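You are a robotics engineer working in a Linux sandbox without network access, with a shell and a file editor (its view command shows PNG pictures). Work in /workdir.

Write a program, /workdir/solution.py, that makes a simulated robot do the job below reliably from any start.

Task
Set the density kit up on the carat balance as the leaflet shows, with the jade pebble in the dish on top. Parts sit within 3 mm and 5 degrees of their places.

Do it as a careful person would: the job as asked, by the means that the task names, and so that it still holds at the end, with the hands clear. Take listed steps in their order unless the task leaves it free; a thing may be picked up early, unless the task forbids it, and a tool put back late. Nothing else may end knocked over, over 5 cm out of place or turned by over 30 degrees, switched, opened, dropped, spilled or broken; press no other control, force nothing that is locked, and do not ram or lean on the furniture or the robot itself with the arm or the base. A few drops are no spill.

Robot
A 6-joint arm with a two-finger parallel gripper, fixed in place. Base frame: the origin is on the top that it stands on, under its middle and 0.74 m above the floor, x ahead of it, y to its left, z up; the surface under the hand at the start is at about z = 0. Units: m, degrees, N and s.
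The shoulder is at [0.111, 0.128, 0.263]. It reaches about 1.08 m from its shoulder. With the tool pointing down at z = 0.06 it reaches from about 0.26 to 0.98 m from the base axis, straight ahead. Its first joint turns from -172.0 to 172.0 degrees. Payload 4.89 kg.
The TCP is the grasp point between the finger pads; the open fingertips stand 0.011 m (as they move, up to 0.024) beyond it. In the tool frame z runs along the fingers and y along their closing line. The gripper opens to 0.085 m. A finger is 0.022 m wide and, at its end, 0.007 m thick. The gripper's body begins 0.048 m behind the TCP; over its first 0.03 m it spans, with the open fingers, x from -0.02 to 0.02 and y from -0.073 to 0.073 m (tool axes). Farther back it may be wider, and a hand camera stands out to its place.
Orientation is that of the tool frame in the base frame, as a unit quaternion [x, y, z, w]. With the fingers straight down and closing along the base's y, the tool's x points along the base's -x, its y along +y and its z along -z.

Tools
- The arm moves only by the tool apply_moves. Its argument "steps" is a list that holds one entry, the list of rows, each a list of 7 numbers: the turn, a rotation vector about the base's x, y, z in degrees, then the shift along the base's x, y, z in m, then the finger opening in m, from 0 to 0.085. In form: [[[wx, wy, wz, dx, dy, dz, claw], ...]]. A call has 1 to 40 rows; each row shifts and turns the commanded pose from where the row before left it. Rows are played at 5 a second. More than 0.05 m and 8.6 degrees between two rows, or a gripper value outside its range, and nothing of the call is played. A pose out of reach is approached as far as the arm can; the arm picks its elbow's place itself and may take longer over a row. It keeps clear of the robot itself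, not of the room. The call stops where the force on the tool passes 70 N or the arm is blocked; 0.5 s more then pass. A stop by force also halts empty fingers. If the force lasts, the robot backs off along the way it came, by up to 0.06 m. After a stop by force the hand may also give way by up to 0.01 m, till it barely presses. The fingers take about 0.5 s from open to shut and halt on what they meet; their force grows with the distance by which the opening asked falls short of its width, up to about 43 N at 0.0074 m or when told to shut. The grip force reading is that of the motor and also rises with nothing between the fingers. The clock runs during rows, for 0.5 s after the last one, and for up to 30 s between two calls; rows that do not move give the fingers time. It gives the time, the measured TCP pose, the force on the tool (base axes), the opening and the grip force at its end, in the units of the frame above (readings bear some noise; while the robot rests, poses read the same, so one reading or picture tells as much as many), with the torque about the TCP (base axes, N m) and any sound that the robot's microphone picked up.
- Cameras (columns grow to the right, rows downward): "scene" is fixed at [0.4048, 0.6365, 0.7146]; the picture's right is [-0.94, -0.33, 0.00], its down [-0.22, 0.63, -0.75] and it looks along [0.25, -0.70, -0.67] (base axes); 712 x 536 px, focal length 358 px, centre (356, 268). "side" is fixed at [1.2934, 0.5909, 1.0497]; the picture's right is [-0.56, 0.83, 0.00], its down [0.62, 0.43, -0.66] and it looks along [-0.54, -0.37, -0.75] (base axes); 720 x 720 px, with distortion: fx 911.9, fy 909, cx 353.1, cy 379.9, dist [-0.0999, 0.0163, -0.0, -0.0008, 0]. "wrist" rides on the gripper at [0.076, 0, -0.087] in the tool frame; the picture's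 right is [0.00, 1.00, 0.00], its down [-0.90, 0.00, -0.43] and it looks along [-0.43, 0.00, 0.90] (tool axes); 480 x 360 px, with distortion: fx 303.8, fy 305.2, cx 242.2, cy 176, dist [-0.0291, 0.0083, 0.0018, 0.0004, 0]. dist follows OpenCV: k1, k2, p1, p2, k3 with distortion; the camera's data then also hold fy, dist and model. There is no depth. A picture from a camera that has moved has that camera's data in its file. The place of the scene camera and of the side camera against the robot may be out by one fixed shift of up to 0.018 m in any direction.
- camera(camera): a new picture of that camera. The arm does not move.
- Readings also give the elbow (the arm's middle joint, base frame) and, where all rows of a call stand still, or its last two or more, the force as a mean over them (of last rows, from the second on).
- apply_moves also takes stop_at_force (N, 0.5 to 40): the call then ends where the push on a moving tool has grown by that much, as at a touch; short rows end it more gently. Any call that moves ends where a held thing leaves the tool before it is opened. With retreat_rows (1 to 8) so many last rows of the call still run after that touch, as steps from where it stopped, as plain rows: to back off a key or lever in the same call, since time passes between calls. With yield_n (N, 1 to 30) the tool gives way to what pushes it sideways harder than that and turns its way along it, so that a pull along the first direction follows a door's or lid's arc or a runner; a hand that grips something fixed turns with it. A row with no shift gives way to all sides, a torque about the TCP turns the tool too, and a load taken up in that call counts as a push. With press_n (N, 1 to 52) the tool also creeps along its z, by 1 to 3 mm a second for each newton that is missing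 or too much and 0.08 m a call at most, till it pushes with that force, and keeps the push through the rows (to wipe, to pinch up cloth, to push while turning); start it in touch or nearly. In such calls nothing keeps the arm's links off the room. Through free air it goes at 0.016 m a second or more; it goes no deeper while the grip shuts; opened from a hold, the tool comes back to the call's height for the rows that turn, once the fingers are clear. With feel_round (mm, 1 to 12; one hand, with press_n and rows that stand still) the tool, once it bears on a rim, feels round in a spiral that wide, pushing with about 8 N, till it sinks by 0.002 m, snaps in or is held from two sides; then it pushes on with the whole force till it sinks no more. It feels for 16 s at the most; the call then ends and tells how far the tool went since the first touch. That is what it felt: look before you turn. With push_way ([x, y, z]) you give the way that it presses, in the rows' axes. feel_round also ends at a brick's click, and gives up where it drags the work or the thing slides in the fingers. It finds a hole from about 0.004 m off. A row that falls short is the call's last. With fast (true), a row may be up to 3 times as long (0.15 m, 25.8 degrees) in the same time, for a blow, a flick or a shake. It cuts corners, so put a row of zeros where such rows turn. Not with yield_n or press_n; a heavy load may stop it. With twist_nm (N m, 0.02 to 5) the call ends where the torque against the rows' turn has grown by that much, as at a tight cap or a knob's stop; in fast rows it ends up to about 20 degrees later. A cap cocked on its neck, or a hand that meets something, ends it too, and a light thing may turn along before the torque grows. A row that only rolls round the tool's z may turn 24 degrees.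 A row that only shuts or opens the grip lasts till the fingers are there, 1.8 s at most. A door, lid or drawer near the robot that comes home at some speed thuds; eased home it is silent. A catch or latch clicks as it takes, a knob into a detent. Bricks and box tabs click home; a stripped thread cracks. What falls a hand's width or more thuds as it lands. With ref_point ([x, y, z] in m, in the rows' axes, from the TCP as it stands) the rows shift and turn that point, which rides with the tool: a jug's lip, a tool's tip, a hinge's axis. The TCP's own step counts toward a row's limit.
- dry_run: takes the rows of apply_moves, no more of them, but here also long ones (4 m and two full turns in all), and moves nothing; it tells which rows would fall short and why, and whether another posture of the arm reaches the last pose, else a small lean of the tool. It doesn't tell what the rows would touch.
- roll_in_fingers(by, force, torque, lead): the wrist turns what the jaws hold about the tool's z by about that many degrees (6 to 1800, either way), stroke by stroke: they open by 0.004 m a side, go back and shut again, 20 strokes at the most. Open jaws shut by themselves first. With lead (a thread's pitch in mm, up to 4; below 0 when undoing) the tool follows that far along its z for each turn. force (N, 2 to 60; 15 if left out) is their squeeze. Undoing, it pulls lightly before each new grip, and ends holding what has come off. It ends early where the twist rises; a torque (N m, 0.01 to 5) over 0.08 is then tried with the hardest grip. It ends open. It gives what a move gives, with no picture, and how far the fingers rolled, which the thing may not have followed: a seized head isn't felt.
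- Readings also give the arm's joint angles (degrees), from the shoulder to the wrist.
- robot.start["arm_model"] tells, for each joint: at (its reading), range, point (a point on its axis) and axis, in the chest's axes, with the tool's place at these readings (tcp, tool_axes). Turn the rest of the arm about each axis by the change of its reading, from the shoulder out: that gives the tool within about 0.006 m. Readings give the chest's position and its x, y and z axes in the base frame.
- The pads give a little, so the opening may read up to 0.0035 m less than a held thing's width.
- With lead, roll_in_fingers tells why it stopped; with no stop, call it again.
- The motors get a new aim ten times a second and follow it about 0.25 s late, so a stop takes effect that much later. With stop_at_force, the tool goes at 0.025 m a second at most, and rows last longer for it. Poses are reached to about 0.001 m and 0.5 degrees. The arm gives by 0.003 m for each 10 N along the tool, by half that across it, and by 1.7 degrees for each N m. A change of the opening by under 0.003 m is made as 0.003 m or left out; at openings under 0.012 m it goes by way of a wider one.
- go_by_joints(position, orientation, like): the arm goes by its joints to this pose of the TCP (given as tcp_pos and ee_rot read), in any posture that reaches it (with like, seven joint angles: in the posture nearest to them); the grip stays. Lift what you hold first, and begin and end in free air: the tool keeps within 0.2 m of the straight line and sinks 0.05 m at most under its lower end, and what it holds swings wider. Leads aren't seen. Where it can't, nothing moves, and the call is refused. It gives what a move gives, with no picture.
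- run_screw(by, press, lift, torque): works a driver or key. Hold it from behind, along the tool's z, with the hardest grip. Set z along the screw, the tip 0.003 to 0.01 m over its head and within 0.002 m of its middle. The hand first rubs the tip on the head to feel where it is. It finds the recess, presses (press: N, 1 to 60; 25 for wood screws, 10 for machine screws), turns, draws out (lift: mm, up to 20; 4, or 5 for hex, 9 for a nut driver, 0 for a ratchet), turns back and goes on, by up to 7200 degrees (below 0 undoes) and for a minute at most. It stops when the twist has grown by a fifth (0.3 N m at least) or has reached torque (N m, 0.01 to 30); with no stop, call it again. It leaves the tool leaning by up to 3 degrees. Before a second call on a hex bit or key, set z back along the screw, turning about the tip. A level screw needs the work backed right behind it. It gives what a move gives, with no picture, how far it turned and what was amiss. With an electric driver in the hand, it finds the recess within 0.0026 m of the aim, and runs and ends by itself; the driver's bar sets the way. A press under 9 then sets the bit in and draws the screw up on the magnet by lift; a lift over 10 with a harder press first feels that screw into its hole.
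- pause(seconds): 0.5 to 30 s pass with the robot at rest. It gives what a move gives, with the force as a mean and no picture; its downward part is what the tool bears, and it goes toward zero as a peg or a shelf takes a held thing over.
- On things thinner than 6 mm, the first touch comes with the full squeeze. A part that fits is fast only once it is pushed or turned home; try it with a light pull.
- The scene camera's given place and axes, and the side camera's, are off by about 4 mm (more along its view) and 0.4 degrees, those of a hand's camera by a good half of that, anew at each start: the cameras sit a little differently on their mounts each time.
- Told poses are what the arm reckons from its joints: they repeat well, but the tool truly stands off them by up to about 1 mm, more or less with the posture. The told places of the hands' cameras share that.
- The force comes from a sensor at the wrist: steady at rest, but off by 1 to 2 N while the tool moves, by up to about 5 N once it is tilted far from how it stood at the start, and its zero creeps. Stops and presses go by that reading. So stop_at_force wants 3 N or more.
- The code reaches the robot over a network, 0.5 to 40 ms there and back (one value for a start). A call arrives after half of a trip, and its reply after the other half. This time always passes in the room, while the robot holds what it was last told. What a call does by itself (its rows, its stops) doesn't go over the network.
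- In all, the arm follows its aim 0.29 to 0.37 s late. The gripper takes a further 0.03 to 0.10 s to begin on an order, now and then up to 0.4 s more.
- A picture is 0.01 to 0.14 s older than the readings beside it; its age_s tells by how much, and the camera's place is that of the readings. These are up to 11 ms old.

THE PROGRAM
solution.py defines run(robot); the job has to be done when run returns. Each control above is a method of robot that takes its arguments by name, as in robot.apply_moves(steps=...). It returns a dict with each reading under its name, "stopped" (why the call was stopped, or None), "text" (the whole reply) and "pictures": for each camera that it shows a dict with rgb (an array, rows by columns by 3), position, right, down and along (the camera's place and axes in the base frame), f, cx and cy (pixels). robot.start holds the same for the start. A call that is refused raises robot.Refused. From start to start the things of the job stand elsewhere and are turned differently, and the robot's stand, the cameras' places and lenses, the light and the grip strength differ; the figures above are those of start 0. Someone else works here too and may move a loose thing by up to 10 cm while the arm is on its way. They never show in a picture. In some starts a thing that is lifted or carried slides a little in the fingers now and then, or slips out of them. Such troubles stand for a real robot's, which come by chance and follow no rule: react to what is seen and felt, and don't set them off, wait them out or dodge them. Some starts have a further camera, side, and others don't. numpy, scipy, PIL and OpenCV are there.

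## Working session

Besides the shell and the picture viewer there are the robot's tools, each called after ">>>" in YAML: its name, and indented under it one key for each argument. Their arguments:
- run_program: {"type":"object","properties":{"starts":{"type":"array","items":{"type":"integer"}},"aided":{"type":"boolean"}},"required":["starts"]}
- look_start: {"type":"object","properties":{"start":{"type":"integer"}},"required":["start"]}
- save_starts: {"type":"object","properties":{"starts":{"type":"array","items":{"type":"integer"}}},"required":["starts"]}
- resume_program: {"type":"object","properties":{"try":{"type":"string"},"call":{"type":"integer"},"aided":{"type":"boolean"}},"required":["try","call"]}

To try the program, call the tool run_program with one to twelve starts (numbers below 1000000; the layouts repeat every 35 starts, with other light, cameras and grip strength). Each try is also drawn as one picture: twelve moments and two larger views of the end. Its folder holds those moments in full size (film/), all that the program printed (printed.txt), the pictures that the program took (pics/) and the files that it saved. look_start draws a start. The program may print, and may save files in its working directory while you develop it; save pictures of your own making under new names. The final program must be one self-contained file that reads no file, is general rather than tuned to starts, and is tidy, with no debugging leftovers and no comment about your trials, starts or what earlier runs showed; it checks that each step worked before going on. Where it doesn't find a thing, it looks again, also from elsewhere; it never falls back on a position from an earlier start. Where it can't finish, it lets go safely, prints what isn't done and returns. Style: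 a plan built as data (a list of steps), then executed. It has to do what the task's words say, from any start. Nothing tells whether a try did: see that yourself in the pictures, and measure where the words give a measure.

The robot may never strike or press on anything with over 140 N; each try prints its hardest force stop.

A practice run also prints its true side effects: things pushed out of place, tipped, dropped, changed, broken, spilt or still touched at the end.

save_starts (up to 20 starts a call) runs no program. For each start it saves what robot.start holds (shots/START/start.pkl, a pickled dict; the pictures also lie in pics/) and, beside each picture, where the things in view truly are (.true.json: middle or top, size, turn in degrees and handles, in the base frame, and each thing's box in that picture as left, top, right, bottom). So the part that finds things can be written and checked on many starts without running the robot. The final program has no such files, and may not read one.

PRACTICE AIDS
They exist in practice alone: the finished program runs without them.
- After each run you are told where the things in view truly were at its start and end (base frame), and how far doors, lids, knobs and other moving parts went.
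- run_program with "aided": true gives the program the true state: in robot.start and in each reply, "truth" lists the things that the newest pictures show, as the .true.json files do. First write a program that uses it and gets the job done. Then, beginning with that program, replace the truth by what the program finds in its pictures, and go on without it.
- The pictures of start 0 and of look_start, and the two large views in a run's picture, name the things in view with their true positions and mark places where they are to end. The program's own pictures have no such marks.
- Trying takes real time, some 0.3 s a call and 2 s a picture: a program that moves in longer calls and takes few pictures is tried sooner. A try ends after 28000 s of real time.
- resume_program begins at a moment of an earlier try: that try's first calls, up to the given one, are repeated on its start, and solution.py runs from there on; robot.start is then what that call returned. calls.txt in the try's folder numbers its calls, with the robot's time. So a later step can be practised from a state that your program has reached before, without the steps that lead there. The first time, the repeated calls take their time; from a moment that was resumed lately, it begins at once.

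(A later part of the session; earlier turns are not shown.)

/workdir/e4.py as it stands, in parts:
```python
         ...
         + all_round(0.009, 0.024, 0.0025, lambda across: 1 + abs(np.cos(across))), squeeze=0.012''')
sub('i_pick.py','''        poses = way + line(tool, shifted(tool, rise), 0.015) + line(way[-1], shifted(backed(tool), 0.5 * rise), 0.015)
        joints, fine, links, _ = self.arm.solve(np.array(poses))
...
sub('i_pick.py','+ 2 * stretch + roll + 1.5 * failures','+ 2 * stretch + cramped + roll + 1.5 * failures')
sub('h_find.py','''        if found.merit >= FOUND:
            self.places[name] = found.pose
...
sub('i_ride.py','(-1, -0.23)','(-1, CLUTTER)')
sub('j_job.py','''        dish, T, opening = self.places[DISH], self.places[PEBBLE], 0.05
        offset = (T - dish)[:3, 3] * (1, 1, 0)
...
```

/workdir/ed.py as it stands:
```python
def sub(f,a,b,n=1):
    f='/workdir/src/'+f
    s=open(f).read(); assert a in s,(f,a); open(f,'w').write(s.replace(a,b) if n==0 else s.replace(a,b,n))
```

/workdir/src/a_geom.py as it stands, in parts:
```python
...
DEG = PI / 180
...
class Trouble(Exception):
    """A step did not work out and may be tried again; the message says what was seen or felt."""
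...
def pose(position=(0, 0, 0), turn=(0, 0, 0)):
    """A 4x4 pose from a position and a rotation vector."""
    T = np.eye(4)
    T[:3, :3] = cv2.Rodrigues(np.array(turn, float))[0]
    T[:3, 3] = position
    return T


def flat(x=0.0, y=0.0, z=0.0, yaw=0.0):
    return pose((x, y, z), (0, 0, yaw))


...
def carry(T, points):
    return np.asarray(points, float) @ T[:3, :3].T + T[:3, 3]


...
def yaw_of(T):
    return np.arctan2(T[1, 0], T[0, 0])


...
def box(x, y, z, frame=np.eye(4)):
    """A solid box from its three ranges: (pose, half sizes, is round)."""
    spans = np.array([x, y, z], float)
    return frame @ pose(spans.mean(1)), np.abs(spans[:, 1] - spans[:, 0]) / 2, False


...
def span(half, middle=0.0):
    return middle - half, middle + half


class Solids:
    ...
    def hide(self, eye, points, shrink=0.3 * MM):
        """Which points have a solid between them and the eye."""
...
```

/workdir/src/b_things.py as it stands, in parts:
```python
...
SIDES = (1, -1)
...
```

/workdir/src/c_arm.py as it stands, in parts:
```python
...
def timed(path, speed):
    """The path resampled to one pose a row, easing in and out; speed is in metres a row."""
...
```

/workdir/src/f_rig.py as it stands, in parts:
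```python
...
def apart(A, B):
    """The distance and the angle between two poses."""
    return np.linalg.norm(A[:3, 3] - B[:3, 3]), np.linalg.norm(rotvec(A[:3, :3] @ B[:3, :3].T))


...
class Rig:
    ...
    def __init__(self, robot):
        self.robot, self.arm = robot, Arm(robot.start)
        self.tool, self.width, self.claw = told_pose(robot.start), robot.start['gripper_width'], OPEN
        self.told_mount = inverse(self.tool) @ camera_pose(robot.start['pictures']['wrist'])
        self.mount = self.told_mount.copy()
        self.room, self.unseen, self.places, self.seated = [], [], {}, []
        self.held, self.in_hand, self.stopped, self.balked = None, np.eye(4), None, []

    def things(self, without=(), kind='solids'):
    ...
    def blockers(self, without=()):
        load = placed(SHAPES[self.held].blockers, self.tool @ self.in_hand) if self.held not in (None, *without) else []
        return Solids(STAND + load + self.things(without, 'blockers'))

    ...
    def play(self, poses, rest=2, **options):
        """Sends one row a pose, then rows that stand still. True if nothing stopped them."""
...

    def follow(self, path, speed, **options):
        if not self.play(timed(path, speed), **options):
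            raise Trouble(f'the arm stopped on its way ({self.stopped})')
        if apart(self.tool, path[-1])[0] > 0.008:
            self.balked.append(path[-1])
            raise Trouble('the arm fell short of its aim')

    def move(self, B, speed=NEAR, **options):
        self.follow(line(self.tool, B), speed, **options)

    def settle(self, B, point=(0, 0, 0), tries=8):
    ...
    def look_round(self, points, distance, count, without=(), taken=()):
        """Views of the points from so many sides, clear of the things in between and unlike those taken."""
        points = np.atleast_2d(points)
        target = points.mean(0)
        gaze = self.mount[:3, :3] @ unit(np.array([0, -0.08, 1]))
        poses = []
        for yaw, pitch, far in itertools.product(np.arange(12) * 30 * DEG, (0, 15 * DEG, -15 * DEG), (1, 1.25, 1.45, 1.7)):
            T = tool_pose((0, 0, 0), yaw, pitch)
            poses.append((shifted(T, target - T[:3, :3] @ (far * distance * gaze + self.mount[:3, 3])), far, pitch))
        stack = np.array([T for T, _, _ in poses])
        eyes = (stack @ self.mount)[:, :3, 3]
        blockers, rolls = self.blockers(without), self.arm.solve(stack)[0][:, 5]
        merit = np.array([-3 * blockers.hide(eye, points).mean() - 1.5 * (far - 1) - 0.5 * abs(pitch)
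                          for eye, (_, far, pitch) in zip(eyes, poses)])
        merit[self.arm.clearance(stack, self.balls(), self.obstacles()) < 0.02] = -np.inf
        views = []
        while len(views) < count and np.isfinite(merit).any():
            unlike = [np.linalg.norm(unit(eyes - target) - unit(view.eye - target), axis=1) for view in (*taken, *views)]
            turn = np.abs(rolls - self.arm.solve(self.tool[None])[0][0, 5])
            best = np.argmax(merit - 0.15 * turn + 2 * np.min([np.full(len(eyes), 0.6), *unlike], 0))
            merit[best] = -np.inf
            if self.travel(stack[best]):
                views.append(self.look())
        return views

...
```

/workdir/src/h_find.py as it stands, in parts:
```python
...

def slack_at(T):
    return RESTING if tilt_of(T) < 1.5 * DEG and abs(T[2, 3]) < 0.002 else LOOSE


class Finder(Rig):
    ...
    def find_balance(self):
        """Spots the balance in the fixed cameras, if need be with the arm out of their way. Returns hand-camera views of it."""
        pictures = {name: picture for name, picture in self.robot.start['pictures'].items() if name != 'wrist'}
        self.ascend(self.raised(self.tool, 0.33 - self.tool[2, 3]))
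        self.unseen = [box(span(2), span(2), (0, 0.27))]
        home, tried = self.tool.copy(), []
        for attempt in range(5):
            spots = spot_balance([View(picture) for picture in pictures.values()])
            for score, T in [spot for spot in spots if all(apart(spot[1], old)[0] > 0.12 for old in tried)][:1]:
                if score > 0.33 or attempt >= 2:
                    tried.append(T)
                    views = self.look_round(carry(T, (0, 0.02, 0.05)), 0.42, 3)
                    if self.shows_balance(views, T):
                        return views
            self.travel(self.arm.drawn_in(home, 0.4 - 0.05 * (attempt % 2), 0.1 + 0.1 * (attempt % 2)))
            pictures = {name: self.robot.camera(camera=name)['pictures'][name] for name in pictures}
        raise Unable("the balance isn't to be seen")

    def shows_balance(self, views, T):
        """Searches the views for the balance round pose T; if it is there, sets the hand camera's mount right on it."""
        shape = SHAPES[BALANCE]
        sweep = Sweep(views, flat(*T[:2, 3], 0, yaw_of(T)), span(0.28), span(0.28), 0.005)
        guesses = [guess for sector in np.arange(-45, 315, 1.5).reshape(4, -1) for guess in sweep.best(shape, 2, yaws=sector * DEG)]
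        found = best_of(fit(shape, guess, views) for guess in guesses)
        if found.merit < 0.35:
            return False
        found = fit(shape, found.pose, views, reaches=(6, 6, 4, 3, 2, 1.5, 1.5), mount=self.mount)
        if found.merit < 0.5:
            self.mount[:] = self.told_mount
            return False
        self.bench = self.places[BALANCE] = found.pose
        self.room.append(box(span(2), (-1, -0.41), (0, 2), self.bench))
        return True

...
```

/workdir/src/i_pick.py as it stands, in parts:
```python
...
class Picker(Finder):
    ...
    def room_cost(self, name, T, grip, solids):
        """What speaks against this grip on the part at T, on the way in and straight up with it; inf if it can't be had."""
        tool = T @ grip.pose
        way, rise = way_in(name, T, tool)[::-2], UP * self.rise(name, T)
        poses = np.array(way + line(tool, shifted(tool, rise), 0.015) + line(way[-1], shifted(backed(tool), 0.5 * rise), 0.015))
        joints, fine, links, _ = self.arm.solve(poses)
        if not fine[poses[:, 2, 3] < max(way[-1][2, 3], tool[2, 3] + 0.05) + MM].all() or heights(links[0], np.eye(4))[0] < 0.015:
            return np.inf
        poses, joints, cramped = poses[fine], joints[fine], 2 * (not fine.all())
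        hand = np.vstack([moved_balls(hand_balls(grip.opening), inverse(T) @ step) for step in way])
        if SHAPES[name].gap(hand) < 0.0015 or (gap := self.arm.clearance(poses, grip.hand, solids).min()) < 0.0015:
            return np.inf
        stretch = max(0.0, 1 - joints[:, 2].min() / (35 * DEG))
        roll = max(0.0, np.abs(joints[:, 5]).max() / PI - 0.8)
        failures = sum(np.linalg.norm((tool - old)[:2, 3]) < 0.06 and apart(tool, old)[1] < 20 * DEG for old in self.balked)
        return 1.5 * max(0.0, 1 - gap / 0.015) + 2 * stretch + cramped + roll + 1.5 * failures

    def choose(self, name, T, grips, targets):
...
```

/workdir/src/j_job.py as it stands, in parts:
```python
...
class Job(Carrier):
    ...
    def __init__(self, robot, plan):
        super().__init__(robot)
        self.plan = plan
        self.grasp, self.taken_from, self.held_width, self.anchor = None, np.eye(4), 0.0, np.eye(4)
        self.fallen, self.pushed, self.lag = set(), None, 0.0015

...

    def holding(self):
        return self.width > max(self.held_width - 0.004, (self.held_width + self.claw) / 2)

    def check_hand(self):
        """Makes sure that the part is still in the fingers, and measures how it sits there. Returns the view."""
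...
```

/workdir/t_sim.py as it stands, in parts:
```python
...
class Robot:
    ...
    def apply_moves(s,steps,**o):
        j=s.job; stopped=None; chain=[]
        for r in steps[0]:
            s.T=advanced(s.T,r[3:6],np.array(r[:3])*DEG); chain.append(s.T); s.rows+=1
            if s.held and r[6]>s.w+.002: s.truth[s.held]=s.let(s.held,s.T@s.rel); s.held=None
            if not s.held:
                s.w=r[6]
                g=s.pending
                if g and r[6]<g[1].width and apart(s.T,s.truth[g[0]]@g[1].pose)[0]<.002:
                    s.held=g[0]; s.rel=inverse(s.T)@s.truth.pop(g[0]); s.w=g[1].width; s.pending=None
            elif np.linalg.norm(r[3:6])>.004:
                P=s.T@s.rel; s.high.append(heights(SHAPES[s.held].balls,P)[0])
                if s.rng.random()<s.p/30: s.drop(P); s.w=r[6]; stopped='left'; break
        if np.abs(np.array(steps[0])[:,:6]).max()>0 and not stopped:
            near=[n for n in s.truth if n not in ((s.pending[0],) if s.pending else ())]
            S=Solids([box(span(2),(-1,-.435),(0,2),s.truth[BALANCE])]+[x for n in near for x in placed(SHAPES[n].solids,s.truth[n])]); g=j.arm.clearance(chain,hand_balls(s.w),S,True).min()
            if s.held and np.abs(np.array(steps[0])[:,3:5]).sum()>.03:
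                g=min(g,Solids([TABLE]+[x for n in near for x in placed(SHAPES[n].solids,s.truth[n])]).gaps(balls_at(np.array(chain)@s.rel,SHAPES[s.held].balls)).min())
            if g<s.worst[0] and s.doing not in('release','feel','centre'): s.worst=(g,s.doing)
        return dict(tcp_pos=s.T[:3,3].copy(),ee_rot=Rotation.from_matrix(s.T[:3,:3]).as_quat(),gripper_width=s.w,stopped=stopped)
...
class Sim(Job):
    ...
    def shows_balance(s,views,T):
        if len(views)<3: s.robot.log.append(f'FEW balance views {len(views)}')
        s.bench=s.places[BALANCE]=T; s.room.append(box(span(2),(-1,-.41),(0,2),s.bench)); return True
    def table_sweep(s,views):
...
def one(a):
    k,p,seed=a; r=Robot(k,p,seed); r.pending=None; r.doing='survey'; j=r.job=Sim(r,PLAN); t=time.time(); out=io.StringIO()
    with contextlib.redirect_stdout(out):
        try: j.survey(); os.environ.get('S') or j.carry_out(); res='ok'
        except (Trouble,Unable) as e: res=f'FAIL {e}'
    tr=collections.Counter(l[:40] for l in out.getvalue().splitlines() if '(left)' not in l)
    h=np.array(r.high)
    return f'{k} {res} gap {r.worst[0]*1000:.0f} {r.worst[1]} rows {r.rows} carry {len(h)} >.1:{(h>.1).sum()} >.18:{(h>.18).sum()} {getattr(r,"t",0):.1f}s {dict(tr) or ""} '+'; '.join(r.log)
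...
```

```bash
cd /workdir && cat src/d_vision.py src/e_search.py
```

```text
# ---------------------------------------------------------------- seeing

_SIN, _COS = np.sin(25.5 * DEG), np.cos(25.5 * DEG)
MOUNT = np.array([[0, -_COS, -_SIN, 0.0757], [1, 0, 0, 0], [0, -_SIN, _COS, -0.087], [0, 0, 0, 1]])
RESTING = np.array([0.02, 0.02, 0.4 * MM, 0.1 * DEG, 0.1 * DEG, 0.3])
LOOSE = np.array([0.02, 0.02, 0.02, 0.15, 0.15, 0.3])


class View:
    """A picture with the pose of its camera. One of the hand camera rides on the tool pose by the mount."""

    def __init__(self, picture, tool=None, mount=None, opening=None):
        self.rgb = np.asarray(picture['rgb'])[..., :3]
        self.focal = np.array([picture['f'], picture.get('fy', picture['f'])], float)
        self.centre = np.array([picture['cx'], picture['cy']], float)
        self.dist = np.array(picture.get('dist', np.zeros(5)), float)
        self.size = np.array(self.rgb.shape[1::-1])
        self.light = cv2.GaussianBlur((self.rgb.astype(np.float32) / 255) ** 2.2, (0, 0), 0.7)
        self.tool, self.mount = (camera_pose(picture), np.eye(4)) if tool is None else (tool, mount)
        self.free = np.ones(self.rgb.shape[:2], np.uint8)
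        if opening is not None:
            self._mask_fingers(opening)

    @property
    def camera(self):
        return self.tool @ self.mount

    @property
    def eye(self):
        return self.camera[:3, 3]

    def _mask_fingers(self, opening):
        half, tip = opening / 2, fingertip(opening)
        blocks = [(span(0.0115), (half - 0.0005, half + 0.008), (tip - 0.04, tip + 0.0005)),
                  (span(0.009), (half, half + 0.0145), (tip - 0.04, tip - 0.005)),
                  (span(0.02), (half - 0.002, half + 0.032), (tip - 0.055, tip - 0.035)),
                  (span(0.016), (half + 0.005, half + 0.052), (tip - 0.08, tip - 0.055))]
        for (x, y, z), side in itertools.product(blocks, (1, -1)):
            corners = np.array(list(itertools.product(x, y, z))) * (1, side, 1)
            pixels = self.project(carry(self.tool, corners))[0]
            cv2.fillConvexPoly(self.free, cv2.convexHull(np.round(pixels).astype(np.int32)), 0)
        self.free = cv2.erode(self.free, np.ones((9, 9), np.uint8))

    def tint(self, colour):
        """Per pixel, from 0 to 1, how near its hue comes to this one: (red - green, blue - green) over the sum."""
        red, green, blue = np.moveaxis(cv2.GaussianBlur(self.rgb.astype(np.float32), (0, 0), 0.8), 2, 0)
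        total = red + green + blue + 30
        off = ((red - green) / total - colour[0]) ** 2 + ((blue - green) / total - colour[1]) ** 2
        return np.exp(-(off / (0.45 * np.hypot(*colour)) ** 2) ** 2).astype(np.float32)

    def cover(self, balls):
        """Masks what lies behind these balls."""
        rays = self.rays(np.stack(np.meshgrid(*(np.arange(0, n, 4) + 1.5 for n in self.size)), -1))
        toward = balls[:, :3] - self.eye
        clear = (rays @ toward.T < np.sqrt(np.maximum((toward ** 2).sum(1) - balls[:, 3] ** 2, 0))).all(1)
        clear = clear.reshape(-1, len(range(0, self.size[0], 4))).astype(np.uint8)
        self.free &= cv2.resize(clear, tuple(self.size.tolist()), interpolation=cv2.INTER_NEAREST)

    def unexplained(self, solids):
        """Per pixel, whether it is free and lies off the visible edges of the larger boxes among the solids."""
        mask, large = self.free.copy(), ~solids.round & (solids.half.max(1) > 0.02)
        for axes, centre, half in zip(solids.axes[large], solids.centre[large], solids.half[large]):
            x, y, z = map(span, half)
            points = np.vstack([oblong(x, y, z[0]), oblong(x, y, z[1]), uprights(x, y, z)])[:, :3] @ axes.T + centre
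            pixels, local = self.project(points[~solids.hide(self.eye, points, MM)])
            shown = self.shows(pixels, local)
            for pixel, depth in zip(np.round(pixels[shown]).astype(int).tolist(), local[shown, 2]):
                cv2.circle(mask, pixel, int(2 + 0.004 * self.focal[0] / depth), 0, -1)
        return mask

    def project(self, points):
        """Pixels of the points, and the points in the camera's frame."""
        local = carry(inverse(self.camera), points)
        x, y = np.moveaxis(np.clip(local[..., :2] / np.maximum(local[..., 2:], 1e-3), -2, 2), -1, 0)
        k1, k2, p1, p2 = self.dist[:4]
        r = x * x + y * y
        grow = 1 + k1 * r + k2 * r * r
        bent = np.stack([x * grow + 2 * p1 * x * y + p2 * (r + 2 * x * x),
                         y * grow + p1 * (r + 2 * y * y) + 2 * p2 * x * y], -1)
        return bent * self.focal + self.centre, local

    def shows(self, pixels, local, border=4):
        inside = ((pixels > border) & (pixels < self.size - 1 - border)).all(-1) & (local[..., 2] > 0.03)
        at = np.clip(np.round(pixels).astype(int), 0, self.size - 1)
        return inside & (self.free[at[..., 1], at[..., 0]] > 0)

    def rays(self, pixels):
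        K = np.array([[self.focal[0], 0, self.centre[0]], [0, self.focal[1], self.centre[1]], [0, 0, 1]])
        plain = cv2.undistortPoints(np.asarray(pixels, float).reshape(-1, 1, 2), K, self.dist)[:, 0]
        return unit(np.c_[plain, np.ones(len(plain))]) @ self.camera[:3, :3].T

    def onto(self, pixels, height):
        """Where the pixels' rays meet the level plane at this height."""
        rays = self.rays(pixels)
        return self.eye + rays * ((height - self.eye[2]) / np.minimum(rays[:, 2], -1e-3))[:, None]


def camera_pose(picture):
    T = np.eye(4)
    T[:3, :3] = Rotation.from_matrix(np.array([picture['right'], picture['down'], picture['along']]).T).as_matrix()
    T[:3, 3] = picture['position']
    return T


def sample(image, pixels):
    pixels = pixels.astype(np.float32)
    return cv2.remap(image, pixels[..., 0], pixels[..., 1], cv2.INTER_LINEAR, borderMode=cv2.BORDER_REPLICATE)


def unhidden(shape, T, view, others):
    """Which of the model's edge points lie in the picture with nothing in front of them."""
    eye = carry(inverse(T), view.eye)
    points = shape.outline(eye)[0]
    index = np.flatnonzero(view.shows(*view.project(carry(T, points))))
    index = index[~shape.opaque.hide(eye, points[index])]
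    return index if others is None else index[~others.hide(view.eye, carry(T, points[index]), shrink=0)]


def project_edges(shape, T, view, index):
    """For these edge points, unless seen end-on: their place, pixel, place before the camera and image normal."""
    points, tangents = shape.outline(carry(inverse(T), view.eye))
    points, tangents = carry(T, points[index]), tangents[index] @ T[:3, :3].T
    pixels, local = view.project(points)
    along = view.project(points + MM * tangents)[0] - pixels
    keep = np.linalg.norm(along, axis=1) * local[:, 2] > 0.25 * MM * view.focal[0]
    return points[keep], pixels[keep], local[keep], unit(along[keep]) @ [[0, 1], [-1, 0]]


def nearest_edges(view, pixels, normals, reach):
    """For each pixel the offset along its normal to the likeliest picture edge, and that edge's strength.

    With a long reach, the shift that suits most pixels decides between edges that run side by side.
    """
    steps = np.arange(-np.ceil(reach) - 1.5, np.ceil(reach) + 1.6, 0.5)
    across = pixels[:, None] + steps[None, :, None] * normals[:, None]
    along = (normals @ [[0, 1], [-1, 0]])[:, None]
    profile = sum(sample(view.light, across + side * along) for side in (-1.2, 0, 1.2)) / 3
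    profile /= (profile.mean(1, keepdims=True) + 0.01) ** 0.7
    slope = np.linalg.norm(profile[:, 2:] - profile[:, :-2], axis=2)
    before, middle, after = slope[:, :-2], slope[:, 1:-1], slope[:, 2:]
    steps, rows = steps[2:-2], np.arange(len(pixels))
    strength = np.where((middle >= before) & (middle > after), middle ** 2 / (middle ** 2 + 0.035 ** 2), 0)
    worth, expected, width = strength * middle ** 0.25, np.zeros((len(pixels), 1)), 0.6 * reach
    if reach > 2:
        shifts = np.array([s for s in itertools.product(np.arange(-reach, reach + 1), repeat=2) if np.hypot(*s) <= reach])
        wide = ndimage.gaussian_filter1d(worth, 1.6, axis=1)
        votes = wide[rows[:, None], np.round((normals @ shifts.T - steps[0]) * 2).astype(int)].sum(0)
        expected = normals @ shifts[np.argmax(votes * (1 - 0.15 * (shifts ** 2).sum(1) / reach ** 2))][:, None]
        width = 0.8 + 0.2 * reach
    best = np.argmax(worth * np.exp(-0.5 * ((steps - expected) / width) ** 2), 1)
    bend = np.minimum(before[rows, best] - 2 * middle[rows, best] + after[rows, best], -1e-9)
    nudge = np.clip(0.5 * (before[rows, best] - after[rows, best]) / bend, -0.5, 0.5)
    return steps[best] + 0.5 * nudge, strength[rows, best]


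@dataclass
class Fit:
    pose: np.ndarray
    support: float
    seen: float
    tinted: float = 1.0

    @property
    def merit(self):
        """The share of the edges that the pictures bear out, held down where little is seen or the colour is wrong."""
        return (self.support * self.seen + 0.15) / (self.seen + 0.6) * min(1.0, self.tinted + 0.4)


def fit(shape, T, views, slack=RESTING, reaches=(6, 4, 3, 2, 1.5, 1.5), others=None, mount=None):
    """Moves the model from pose T onto the edges of the views.

    slack is how far each of the six freedoms (base axes) is expected to be off.
    With mount, that hand-camera mount is corrected in place along the way.
    """
    slack = np.r_[slack, [0.003] * 3 + [0.5 * DEG] * 3] if mount is not None else np.asarray(slack, float)
    moved = np.zeros(len(slack))
    for stage, reach in enumerate(reaches):
        if stage % 3 == 0:
            shown = [unhidden(shape, T, view, others) for view in views]
        rows, offsets, strengths = [np.zeros((0, len(slack)))], [np.zeros(0)], [np.zeros(0)]
        for view, index in zip(views, shown):
            points, pixels, local, normals = project_edges(shape, T, view, index)
            if not len(points):
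                continue
            offset, strength = nearest_edges(view, pixels, normals, reach)
            pull = normals * view.focal / local[:, 2:]
            pull = np.c_[pull, -(pull * local[:, :2]).sum(1) / local[:, 2]]
            push = pull @ view.camera[:3, :3].T
            row = [push, np.cross(points - T[:3, 3], push)]
            if mount is not None:
                row += [-pull, -np.cross(local, pull)]
            rows.append(np.hstack(row))
            offsets.append(offset)
            strengths.append(strength)
        J, offset, strength = np.vstack(rows), np.concatenate(offsets), np.concatenate(strengths)
        step = np.zeros(len(slack))
        for _ in range(4):
            weight = strength / (1 + ((offset - J @ step) / (0.4 * reach)) ** 2) ** 2
            H = (J.T * weight) @ J + np.diag(slack ** -2.0)
            step = np.linalg.solve(H, J.T @ (weight * offset) - moved / slack ** 2)
        moved += step
        T = advanced(T, step[:3], step[3:6])
        if mount is not None:
            mount[:] = mount @ pose(step[6:9], step[9:])
    support = (strength * np.exp(-0.5 * (offset - J @ step) ** 2 / 0.8 ** 2)).sum() / max(len(offset), 1)
    return Fit(T, support, len(offset) / len(shape.edges), tinted(shape, T, views, others))


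def tinted(shape, T, views, others):
    """The share of the model's skin that has its colour in the views."""
    if shape.colour is None:
        return 1.0
    points, values = carry(T, shape.skin), [0.3]
    for view in views:
        pixels, local = view.project(points)
        shown = view.shows(pixels, local) & ~(others is not None and others.hide(view.eye, points, shrink=0))
        if shown.any():
            values += list(sample(view.tint(shape.colour), pixels[None, shown])[0])
    return np.mean(values)


def fit_blob(shape, T, views, slack=RESTING, others=None):
    """Places a small rounded thing by the patches of its colour; its x axis comes to lie along its length."""
    middle = carry(T, shape.skin[0])
    normal, right = np.diag((0.001 / np.maximum(slack[:3], 0.001)) ** 2), np.zeros(3)
    spreads, matches = [], []
    for view in views:
        pixel, local = view.project(middle[None])
        if not view.shows(pixel, local, border=12)[0] or (others is not None and others.hide(view.eye, middle[None])[0]):
            continue
        radius = shape.solids[0][1][0] * view.focal[0] / local[0, 2]
        mask = cv2.morphologyEx((view.tint(shape.colour) > 0.1).astype(np.uint8), cv2.MORPH_CLOSE, np.ones((3, 3)))
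        outlines = [c for c in cv2.findContours(mask, cv2.RETR_EXTERNAL, cv2.CHAIN_APPROX_NONE)[0]
                    if 0.25 < cv2.contourArea(c) / (PI * radius ** 2) < 2 and np.linalg.norm(c.mean((0, 1)) - pixel) < 2 * radius]
        matches.append(bool(outlines))
        if outlines:
            hull = cv2.convexHull(np.vstack(outlines))[:, 0]
            moments = cv2.moments((view.onto(hull, middle[2])[:, :2] - middle[:2]).astype(np.float32) / MM)
            spot = middle + np.array([moments['m10'], moments['m01'], 0]) / moments['m00'] * MM
            ray = unit(spot - view.eye)
            across = np.eye(3) - np.outer(ray, ray)
            normal, right = normal + across, right + across @ (spot - middle)
            spread = np.array([[moments['mu20'], moments['mu11']], [moments['mu11'], moments['mu02']]]) / moments['m00']
            spreads.append(spread * MM ** 2 - np.outer(ray[:2], ray[:2]) * (shape.skin[0, 2] / ray[2]) ** 2 / 4)
    if not spreads:
        return Fit(T, 0.0, len(matches))
    length = np.linalg.eigh(np.mean(spreads, 0))[1][:, 1]
    place = middle + np.linalg.solve(normal, right) - shape.skin[0]
    return Fit(flat(*place, np.arctan2(length[1], length[0])), np.mean(matches), len(matches) / 2)


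DOUBTFUL, FOUND, SURE = 0.36, 0.45, 0.6


class Sweep:
    """Searches a patch of the table for a shape, by how well its marks run along the edges of several views."""

    def __init__(self, views, origin, x, y, cell, known=Solids([])):
        self.views, self.origin, self.ranges, self.cell, self.layers = views, origin, (x, y), cell, {}
        self.grid = np.stack(np.meshgrid(np.arange(*x, cell), np.arange(*y, cell), [0.0]), -1)[:, :, 0]
        self.grain = []
        for view in views:
            tone = cv2.GaussianBlur(np.sqrt(view.rgb.astype(np.float32) / 255 + 0.02), (0, 0), 1.0)
            gy, gx = np.gradient(tone, axis=(0, 1))
            xx, yy, xy = (gx * gx).sum(2), (gy * gy).sum(2), (gx * gy).sum(2)
            grain = np.dstack([xx - yy, 2 * xy]) / (xx + yy + 0.012 ** 2)[..., None] * view.unexplained(known)[..., None]
            blur = 0.4 * cell * view.focal[0] / max(view.eye[2] / max(-view.camera[2, 2], 0.4), 0.1)
            self.grain.append(cv2.GaussianBlur(grain.astype(np.float32), (0, 0), max(blur, 0.5)))

    def _layer(self, level):
        """At this level, per cell, the form that tells how well a 3D tangent runs along the pictures' edges."""
        if level not in self.layers:
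            points = carry(self.origin, self.grid + UP * level * self.cell)
            total = np.zeros((6, *points.shape[:2]), np.float32)
            seen = np.full(points.shape[:2], 0.7, np.float32)
            for view, grain in zip(self.views, self.grain):
                pixels, local = view.project(points)
                shown = view.shows(pixels, local)
                c, s = np.moveaxis(sample(grain, pixels) * shown[..., None], -1, 0)
                right, down, along = (self.origin[:3, :3].T @ view.camera[:3, :3]).T
                ray = (local[..., :2] / np.maximum(local[..., 2:], 0.03)).astype(np.float32)
                a = [right[i] - ray[..., 0] * along[i] for i in range(3)]
                b = [down[i] - ray[..., 1] * along[i] for i in range(3)]
                for k, (i, j) in enumerate(zip(*np.triu_indices(3))):
                    total[k] -= (c * (a[i] * a[j] - b[i] * b[j]) + s * (a[i] * b[j] + b[i] * a[j])) * (1 if i == j else 2)
                seen += shown
            self.layers[level] = total / seen
        return self.layers[level]

    def _tint(self, level, colour):
        """At this level, per cell, how much the pictures show of the colour."""
        if (level, colour) not in self.layers:
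            points = carry(self.origin, self.grid + UP * level * self.cell)
            total, seen = 0.0, 0.7
            for view in self.views:
                pixels, local = view.project(points)
                shown = view.shows(pixels, local)
                total, seen = total + shown * sample(view.tint(colour), pixels), seen + shown
            self.layers[level, colour] = (total / seen).astype(np.float32)[None]
        return self.layers[level, colour]

    def _peaks(self, shape, lie, yaws):
        """Pairs (score, pose) of the shape, lying as given, that score more than their neighbours, the best first."""
        marks = shape.all_marks if tilt_of(lie) > 60 * DEG else shape.marks
        points, tangents = carry(lie, np.vstack([marks[:, :3], shape.skin])), marks[:, 3:] @ lie[:3, :3].T
        if yaws is None:
            period = shape.period if abs(lie[2, 2]) > 0.999 else 2 * PI
            yaws = np.arange(0, period + 1e-6, self.cell / np.hypot(*points[:, :2].T).max())
        rows, columns = self.grid.shape[:2]
        top, turn = np.full((rows, columns), -1.0, np.float32), np.zeros((rows, columns))
        first, second = np.triu_indices(3)
        for yaw in yaws:
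            score, ways = np.zeros((rows, columns), np.float32), carry(flat(yaw=yaw), tangents)
            cells = np.round(carry(flat(yaw=yaw), points) / self.cell).astype(int).tolist()
            for (dx, dy, level), weights in itertools.zip_longest(cells, (ways[:, first] * ways[:, second]).tolist()):
                if abs(dx) >= columns or abs(dy) >= rows:
                    continue
                into = score[max(-dy, 0):rows - max(dy, 0), max(-dx, 0):columns - max(dx, 0)]
                layer = self._layer(level) if weights else self._tint(level, shape.colour)
                layer = layer[:, max(dy, 0):rows + min(dy, 0), max(dx, 0):columns + min(dx, 0)]
                for channel, weight in zip(layer, weights or [0.6 * len(tangents) / len(shape.skin)]):
                    if abs(weight) > 0.05:
                        into += weight * channel
            turn[score > top] = yaw
            top = np.maximum(top, score)
        peaks = np.argwhere(top == ndimage.maximum_filter(top, 5))
        for row, column in peaks[np.argsort(-top[tuple(peaks.T)])][:400]:
            yield top[row, column] / len(marks), self.origin @ flat(*self.grid[row, column], turn[row, column]) @ lie

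    def best(self, shape, count, lies=(np.eye(4),), yaws=None, avoid=None):
        """The likeliest poses of the shape, lying in one of these ways, that rest on the table or on the solids to avoid."""
        peaks = heapq.merge(*(self._peaks(shape, lie, yaws) for lie in lies), key=lambda pair: -pair[0])
        return list(itertools.islice((T for _, T in peaks if avoid is None or abs(overlap(shape, T, avoid)) < 0.02), count))

    def coarser(self, known):
        return Sweep(self.views, self.origin, *self.ranges, 0.007, known)

    def patches(self, colour, avoid, count=2):
        """Poses on the strongest patches of the colour at any height, with x along their length."""
        volume = np.concatenate([self._tint(level, colour) for level in range(round(0.26 / self.cell))])
        points = carry(self.origin, self.grid + UP * self.cell * np.arange(len(volume))[:, None, None, None])
        likely = volume > 0.25
        volume[likely] *= avoid.distance(points[likely]) > 0.003
        for _ in range(count):
            peak = np.unravel_index(np.argmax(ndimage.uniform_filter(volume, 3)), volume.shape)
            if volume[peak] > 0.35:
                labels = ndimage.label(volume > 0.7 * volume[peak], np.ones((3, 3, 3)))[0]
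                patch = points[labels == labels[peak]]
                length = np.linalg.svd(patch - patch.mean(0), full_matrices=False)[2][0]
                yield flat(*patch.mean(0), np.arctan2(length[1], length[0])) @ pose(turn=(0, -np.arcsin(length[2]), 0))
                volume[np.linalg.norm(points - patch.mean(0), axis=3) < 0.07] = 0


def overlap(shape, T, solids):
    """How deep the thing at T reaches into the solids or the table."""
    centres, radii = carry(T, shape.balls[:, :3]), shape.balls[:, 3]
    return (radii - np.minimum(solids.distance(centres), centres[:, 2])).max()


def measure(name, T, views, slack=RESTING, others=None, **options):
    if name == PEBBLE:
        return fit_blob(SHAPES[name], T, views, slack, others)
    return fit(SHAPES[name], T, views, slack, others=others, **options)


def best_of(fits):
    return max(fits, key=lambda found: found.merit, default=Fit(np.eye(4), 0.0, 0.0))


def grope(name, starts, views, slack, others):
    """The best fit from many starting poses."""
    rough = sorted((measure(name, T, views, slack, others, reaches=(8, 4, 2)) for T in starts), key=lambda found: -found.merit)
    return best_of(measure(name, found.pose, views, slack, others) for found in rough[:4])


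def around(T, xs, ys, zs, tips=(0,)):
    """Poses round T: shifted along the axes, and tipped about the y axis."""
    return [pose((x, y, z), (0, tip, 0)) @ T for x, y, z, tip in itertools.product(xs, ys, zs, tips)]


def odd_lies(shape):
    """The ways in which a fallen part may rest: leaning with any side up, or lying on top of something."""
    leans = [pose(turn=(tilt, 0, 0)) @ flat(yaw=spin) for tilt in np.arange(1, 12) * 15 * DEG
             for spin in np.linspace(0, shape.period, 1 + int(shape.period * np.sin(tilt) / (16 * DEG)), endpoint=False)]
    return [shape.laid(T) for T in leans] + [shifted(lie, UP * h) for lie in shape.lies for h in np.arange(0.014, 0.22, 0.007)]


def doubted(fits):
    return [dataclasses.replace(found, support=found.support - 0.05) for found in fits]


def usual_fits(name, sweep, others, avoid):
    """Batches of fits of the thing in the sweep: upright, by its colour alone, and lying on the table."""
    shape, views = SHAPES[name], sweep.views
    for lie in shape.lies:
        guesses = sweep.best(shape, 4, [lie], np.arange(-24, 25, 1.2) * DEG if name == LEAFLET else None, avoid)
        yield [measure(name, T, views, RESTING, others) for T in guesses]
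        if name not in (LEAFLET, REST):
            yield doubted(measure(name, T, views, LOOSE, others, reaches=(10, 8, 6, 4, 3, 2, 1.5)) for T in guesses)
        if name in (HANGER, PEBBLE) and lie is shape.lies[0]:
            rolls, shifts = (np.arange(24) * 15 * DEG, (-0.02, 0, 0.02)) if name == HANGER else ((0,), (0,))
            for patch in sweep.patches(shape.colour, avoid):
                patch = patch if name == HANGER else flat(*patch[:3, 3])
                starts = [patch @ pose((x, 0, 0), (roll, 0, 0)) @ pose(-shape.skin.mean(0)) for roll in rolls for x in shifts]
                yield [grope(name, [T for T in starts if overlap(shape, T, avoid) < 0.025], views, LOOSE, others)]


def odd_fits(name, sweep, others, avoid):
    """A batch of fits of a part that leans on something or lies on top of it."""
    if name in (FRAME, BRIDGE, CUP, DISH):
        guesses = sweep.coarser(others).best(SHAPES[name], 150, odd_lies(SHAPES[name]), avoid=avoid)
        yield doubted(grope(name, guesses[first::5], sweep.views, LOOSE, others) for first in range(5))


def search(name, sweeps, others, avoid, thorough=False):
    """Fits of the thing anywhere in the sweeps that rest on the table or on the solids to avoid, the best first."""
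    stages = itertools.zip_longest(*(usual_fits(name, sweep, others, avoid) for sweep in sweeps), fillvalue=())
    fits = []
    for batch in itertools.chain(itertools.chain.from_iterable(stages), odd_fits(name, sweeps[0], others, avoid) if thorough else ()):
        fits += [found for found in batch if -0.012 < overlap(SHAPES[name], found.pose, avoid) < 0.008]
        if best_of(fits).merit > SURE:
            break
    return sorted(fits, key=lambda found: -found.merit)


def balance_likeness(T, view):
    """How well brightness and blueness round pose T follow the balance: white case, dark panel, blue top round it."""
    panel = [(x, 0.0962 + 0.053 * share, 0.058 - 0.0284 * share, light, blue)
             for x, share, light, blue in [(x, 0.35, 0.6, -0.3) for x in np.linspace(-0.035, 0.035, 6)]
             + [(x, share, 0.15, 0.3) for x in np.linspace(-0.07, 0.07, 10) for share in (0.75, 0.9)]
             + [(x, 0.35, 0.45, 1.3) for x in (-0.07, -0.063, 0.063, 0.07)]]
    top = [(x, y, PLATE_TOP, 0.85, 0) for x in np.linspace(-0.07, 0.07, 5) for y in (-0.075, 0.072, 0.087)]
    top += [(x, y, PLATE_TOP, 0.85, 0) for x in (-0.07, 0.07) for y in (-0.04, 0, 0.04)]
    slots = [(x, y, 0.065, 0.35, 0) for x in (-0.02, 0, 0.02) for y in (-0.053, -0.041, 0.041, 0.053)]
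    table = [(x, y, 0, 0.45, 1) for x in (-0.15, 0.15) for y in np.linspace(0, 0.16, 5)]
    table += [(x, 0.21, 0, 0.45, 1) for x in np.linspace(-0.09, 0.09, 5)]
    spots = np.array(panel + top + slots + table)
    pixels, local = view.project(carry(T, spots[:, :3]))
    shown = view.shows(pixels, local)
    if shown.mean() < 0.6:
        return 0.0
    colour = sample(view.rgb, pixels[None, shown])[0].astype(float)
    seen = colour.mean(1), (colour[:, 2] - colour[:, 0]) / (colour.sum(1) + 60)
    return np.mean([np.nan_to_num(np.corrcoef(seen[k], spots[shown, 3 + k])[0, 1]) for k in (0, 1)])


def spot_balance(views):
    """Poses at which the far views may show the balance, with a score, the best first. The robot stands on its table."""
    shape, guesses = SHAPES[BALANCE], []
    for view in views:
        sweep = Sweep([view], np.eye(4), span(1.0), span(1.0), 0.008)
        peaks = [T for sector in np.arange(0, 360, 2.5).reshape(18, -1) for T in sweep.best(shape, 100, yaws=sector * DEG)]
        peaks = [T for T in peaks if np.all(np.abs(inverse(T)[:2, 3] - TABLE_MIDDLE) < TABLE_HALF)]
        guesses += sorted(peaks, key=lambda T: -balance_likeness(T, view))[:25]
    spots = []
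    for T in guesses:
        fits = [fit(shape, T, [view], RESTING * (1, 1, 20, 1, 1, 1), (6, 4, 3, 2, 2, 1.5)) for view in views]
        scores = [found.support * balance_likeness(found.pose, view) for found, view in zip(fits, views)]
        spots.append((sum(scores), fits[np.argmax(scores)].pose))
    return sorted(spots, key=lambda pair: -pair[0])
```

```bash
cd /workdir && mkdir -p old/src_g && cp src/* old/src_g/ && cat > /tmp/e1.py <<'EOF'
import sys; sys.path.insert(0,'/workdir')
from ed import sub
sub('h_find.py', '''def slack_at(T):''', '''def walls_round(bench):
    """The walls behind and beside the table, for a balance at this pose."""
    return [box(span(2), (-1, -0.41), (0, 2), bench)] + [box((s * 0.9, s * 2), span(2), (0, 2), bench) for s in SIDES]


def slack_at(T):''')
sub('h_find.py', '''                    tried.append(T)
                    views = self.look_round(carry(T, (0, 0.02, 0.05)), 0.42, 3)
                    if self.shows_balance(views, T):
                        return views
''', '''                    tried.append(T)
                    self.room = walls_round(flat(*T[:2, 3], 0, yaw_of(T)))
                    views = self.look_round(carry(T, (0, 0.02, 0.05)), 0.42, 3)
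                    if self.shows_balance(views, T):
                        return views
''')
sub('h_find.py', '''        self.room.append(box(span(2), (-1, -0.41), (0, 2), self.bench))
''', '''        self.room = walls_round(self.bench)
''')
sub('f_rig.py', '''    def follow(self, path, speed, **options):
        if not self.play(timed(path, speed), **options):
            raise Trouble(f'the arm stopped on its way ({self.stopped})')
        if apart(self.tool, path[-1])[0] > 0.008:
            self.balked.append(path[-1])
            raise Trouble('the arm fell short of its aim')
''', '''    def follow(self, path, speed, **options):
        if not self.play(timed(path, speed), **options) or apart(self.tool, path[-1])[0] > 0.008:
            if not self.held or self.holding():
                self.balked.append(path[-1])
            raise Trouble(f"the arm stopped on its way ({self.stopped or 'it fell short of its aim'})")

    def balks(self, T):
        """How often the arm has failed to get to a pose like this one."""
        return sum(np.linalg.norm((T - old)[:2, 3]) < 0.06 and apart(T, old)[1] < 20 * DEG for old in self.balked)
''')
sub('f_rig.py', '''        merit = np.array([-3 * blockers.hide(eye, points).mean() - 1.5 * (far - 1) - 0.5 * abs(pitch)
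                          for eye, (_, far, pitch) in zip(eyes, poses)])
''', '''        merit = np.array([-3 * blockers.hide(eye, points).mean() - 1.5 * (far - 1) - 0.5 * abs(pitch) - 2 * self.balks(T)
                          for eye, (T, far, pitch) in zip(eyes, poses)])
''')
sub('i_pick.py', '''        failures = sum(np.linalg.norm((tool - old)[:2, 3]) < 0.06 and apart(tool, old)[1] < 20 * DEG for old in self.balked)
        return 1.5 * max(0.0, 1 - gap / 0.015) + 2 * stretch + cramped + roll + 1.5 * failures
''', '''        return 1.5 * max(0.0, 1 - gap / 0.015) + 2 * stretch + cramped + roll + 1.5 * self.balks(tool)
''')
sub('j_job.py', '''    def holding(self):
        return self.width > max(self.held_width - 0.004, (self.held_width + self.claw) / 2)

''', '')
sub('j_job.py', '''        self.grasp, self.taken_from, self.held_width, self.anchor = None, np.eye(4), 0.0, np.eye(4)''',
 '''        self.grasp, self.taken_from, self.anchor = None, np.eye(4), np.eye(4)''')
sub('f_rig.py', '''        self.held, self.in_hand, self.stopped, self.balked = None, np.eye(4), None, []
''', '''        self.held, self.held_width, self.in_hand = None, 0.0, np.eye(4)
        self.stopped, self.balked = None, []

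    def holding(self):
        return self.width > max(self.held_width - 0.004, (self.held_width + self.claw) / 2)
''')
EOF
python /tmp/e1.py && sed -i 's/s.room.append(box(span(2),(-1,-.41),(0,2),s.bench))/s.room=walls_round(T)/; s/S=Solids(\[box(span(2),(-1,-.435),(0,2),s.truth\[BALANCE\])\]/S=Solids([box(span(2),(-1,-.435),(0,2),s.truth[BALANCE]),box((.92,2),span(2),(0,2),s.truth[BALANCE]),box((-2,-.92),span(2),(0,2),s.truth[BALANCE])]/' t_sim.py && cat dev.py && grep -n "stopped" runs/03[1-4]*/moves.txt | head -3; grep -hv "None$" runs/03[1-4]*/moves.txt | sed 's/.*\] //' | sort | uniq -c | sort -rn | head
```

```text
import pickle,sys,json,glob,os,time
for f in sorted(glob.glob('/workdir/src/[a-w]_*.py')): exec(compile(open(f).read(),f,'exec'))
from sheet import sheet
np.set_printoptions(suppress=True,linewidth=170)
def overlay(view,shape,T,others=None,z=3,pad=15,size=None):
    pts,pix,loc,n=project_edges(shape,T,view,unhidden(shape,T,view,others))
    im=cv2.resize(view.rgb[...,::-1],None,fx=z,fy=z,interpolation=cv2.INTER_CUBIC)
    if not len(pix): return im
    for u in pix: cv2.circle(im,(int(round(((u[0]+.5)*z-.5)*8)),int(round(((u[1]+.5)*z-.5)*8))),8,(0,255,255),-1,cv2.LINE_AA,3)
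    c=(pix.min(0)+pix.max(0))/2*z; h=((pix.max(0)-pix.min(0)).max()/2+pad)*z
    h=int(h); im=cv2.copyMakeBorder(im,h+9,h+9,h+9,h+9,0); c=c.astype(int)+h+9
    return im[c[1]-h:c[1]+h,c[0]-h:c[0]+h]
def shot_truth(s):
    T={}
    for f in glob.glob(f'/workdir/shots/{s}/pics/*.true.json'):
        for t in json.load(open(f))['things']: T[t['name']]=t
    return T
def bal_true(t): return flat(*t['centre'][:2],0,(t['yaw']-180)*DEG)@flat(0,-.032)

def revive(d,mount=None):
    v=View.__new__(View); v.__dict__.update(d)
    v.light=cv2.GaussianBlur((v.rgb.astype(np.float32)/255)**2.2,(0,0),0.7)
    if mount is not None: v.mount=mount
    return v
def load_survey(s):
    f=sorted(glob.glob(f'/workdir/runs/*_start{s}/survey.pkl'))[-1]
    d=pickle.load(open(f,'rb')); m=d['views'][0]['mount'].copy()
    d['views']=[revive(v,m) for v in d['views']]; d['scene']=revive(d['scene']); d['mount']=m
    arm=Arm(d['start'])
    for v in d['views']: v.cover(np.c_[arm.solve(v.tool[None])[3][0], np.full(5, 0.075)])
    return d
def bgr(v): return np.ascontiguousarray(v.rgb[...,::-1])
def load_log(run):
    d=pickle.load(open(glob.glob(f'/workdir/runs/{run}*/log.pkl')[0],'rb')); V=[]
    for e in d['log']:
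        if e[0]=='view':
            v=revive(e[1],e[2]); v.places,v.held,v.in_hand,v.width=e[3:]; V.append(v)
    return V,d
def full(v,items,z=2):
    im=cv2.resize(bgr(v),None,fx=z,fy=z,interpolation=cv2.INTER_CUBIC)
    for k,(n,T) in enumerate(items):
        oth=Solids([x for m,P in items if m!=n for x in placed(SHAPES[m].blockers,P)])
        pix=project_edges(SHAPES[n],T,v,unhidden(SHAPES[n],T,v,oth))[1]
        for u in pix: cv2.circle(im,(int(round(((u[0]+.5)*z-.5)*8)),int(round(((u[1]+.5)*z-.5)*8))),8,[(0,255,255),(0,0,255),(0,255,0),(255,0,255)][k%4],-1,cv2.LINE_AA,3)
    return im
def scene_of(v,names=None):
    it=[(v.held,v.tool@v.in_hand)] if v.held else []
    return it+[(n,T) for n,T in v.places.items() if names is None or n in names]
runs/031_start210/moves.txt:94:150 n19 d[ 0.   0.  -8.3] r[0. 0. 0.] c0.0480 -> [602.5 -13.9 158.5] w0.0504 F[0.3, -0.2, 0.6] stopped in row 17: the force on the tool
runs/031_start211/moves.txt:25:43 n18 d[-240.6   29.9   84.4] r[-0.   0.4  2.6] c0.0000 -> [780.2 -81.  195. ] w0.0 F[-0.8, 0.2, 0.3] stopped in row 9: the held thing left th
runs/031_start212/moves.txt:36:57 n33 d[  0.    0.  -16.3] r[0. 0. 0.] c0.0000 -> [554.3 -65.5 189.7] w0.008 F[0.3, -0.3, 1.2] stopped in row 31: the force on the tool
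     13 stopped in row 14: the arm was blocked (
      7 stopped in row 33: the force on the tool
      6 stopped in row 20: the force on the tool
      6 stopped in row 18: the force on the tool
      5 stopped in row 8: the force on the tool 
      5 stopped in row 7: the force on the tool 
      4 stopped in row 6: the force on the tool 
      4 stopped in row 17: the force on the tool
      3 stopped in row 7: the held thing left th
      3 stopped in row 21: the force on the tool
```

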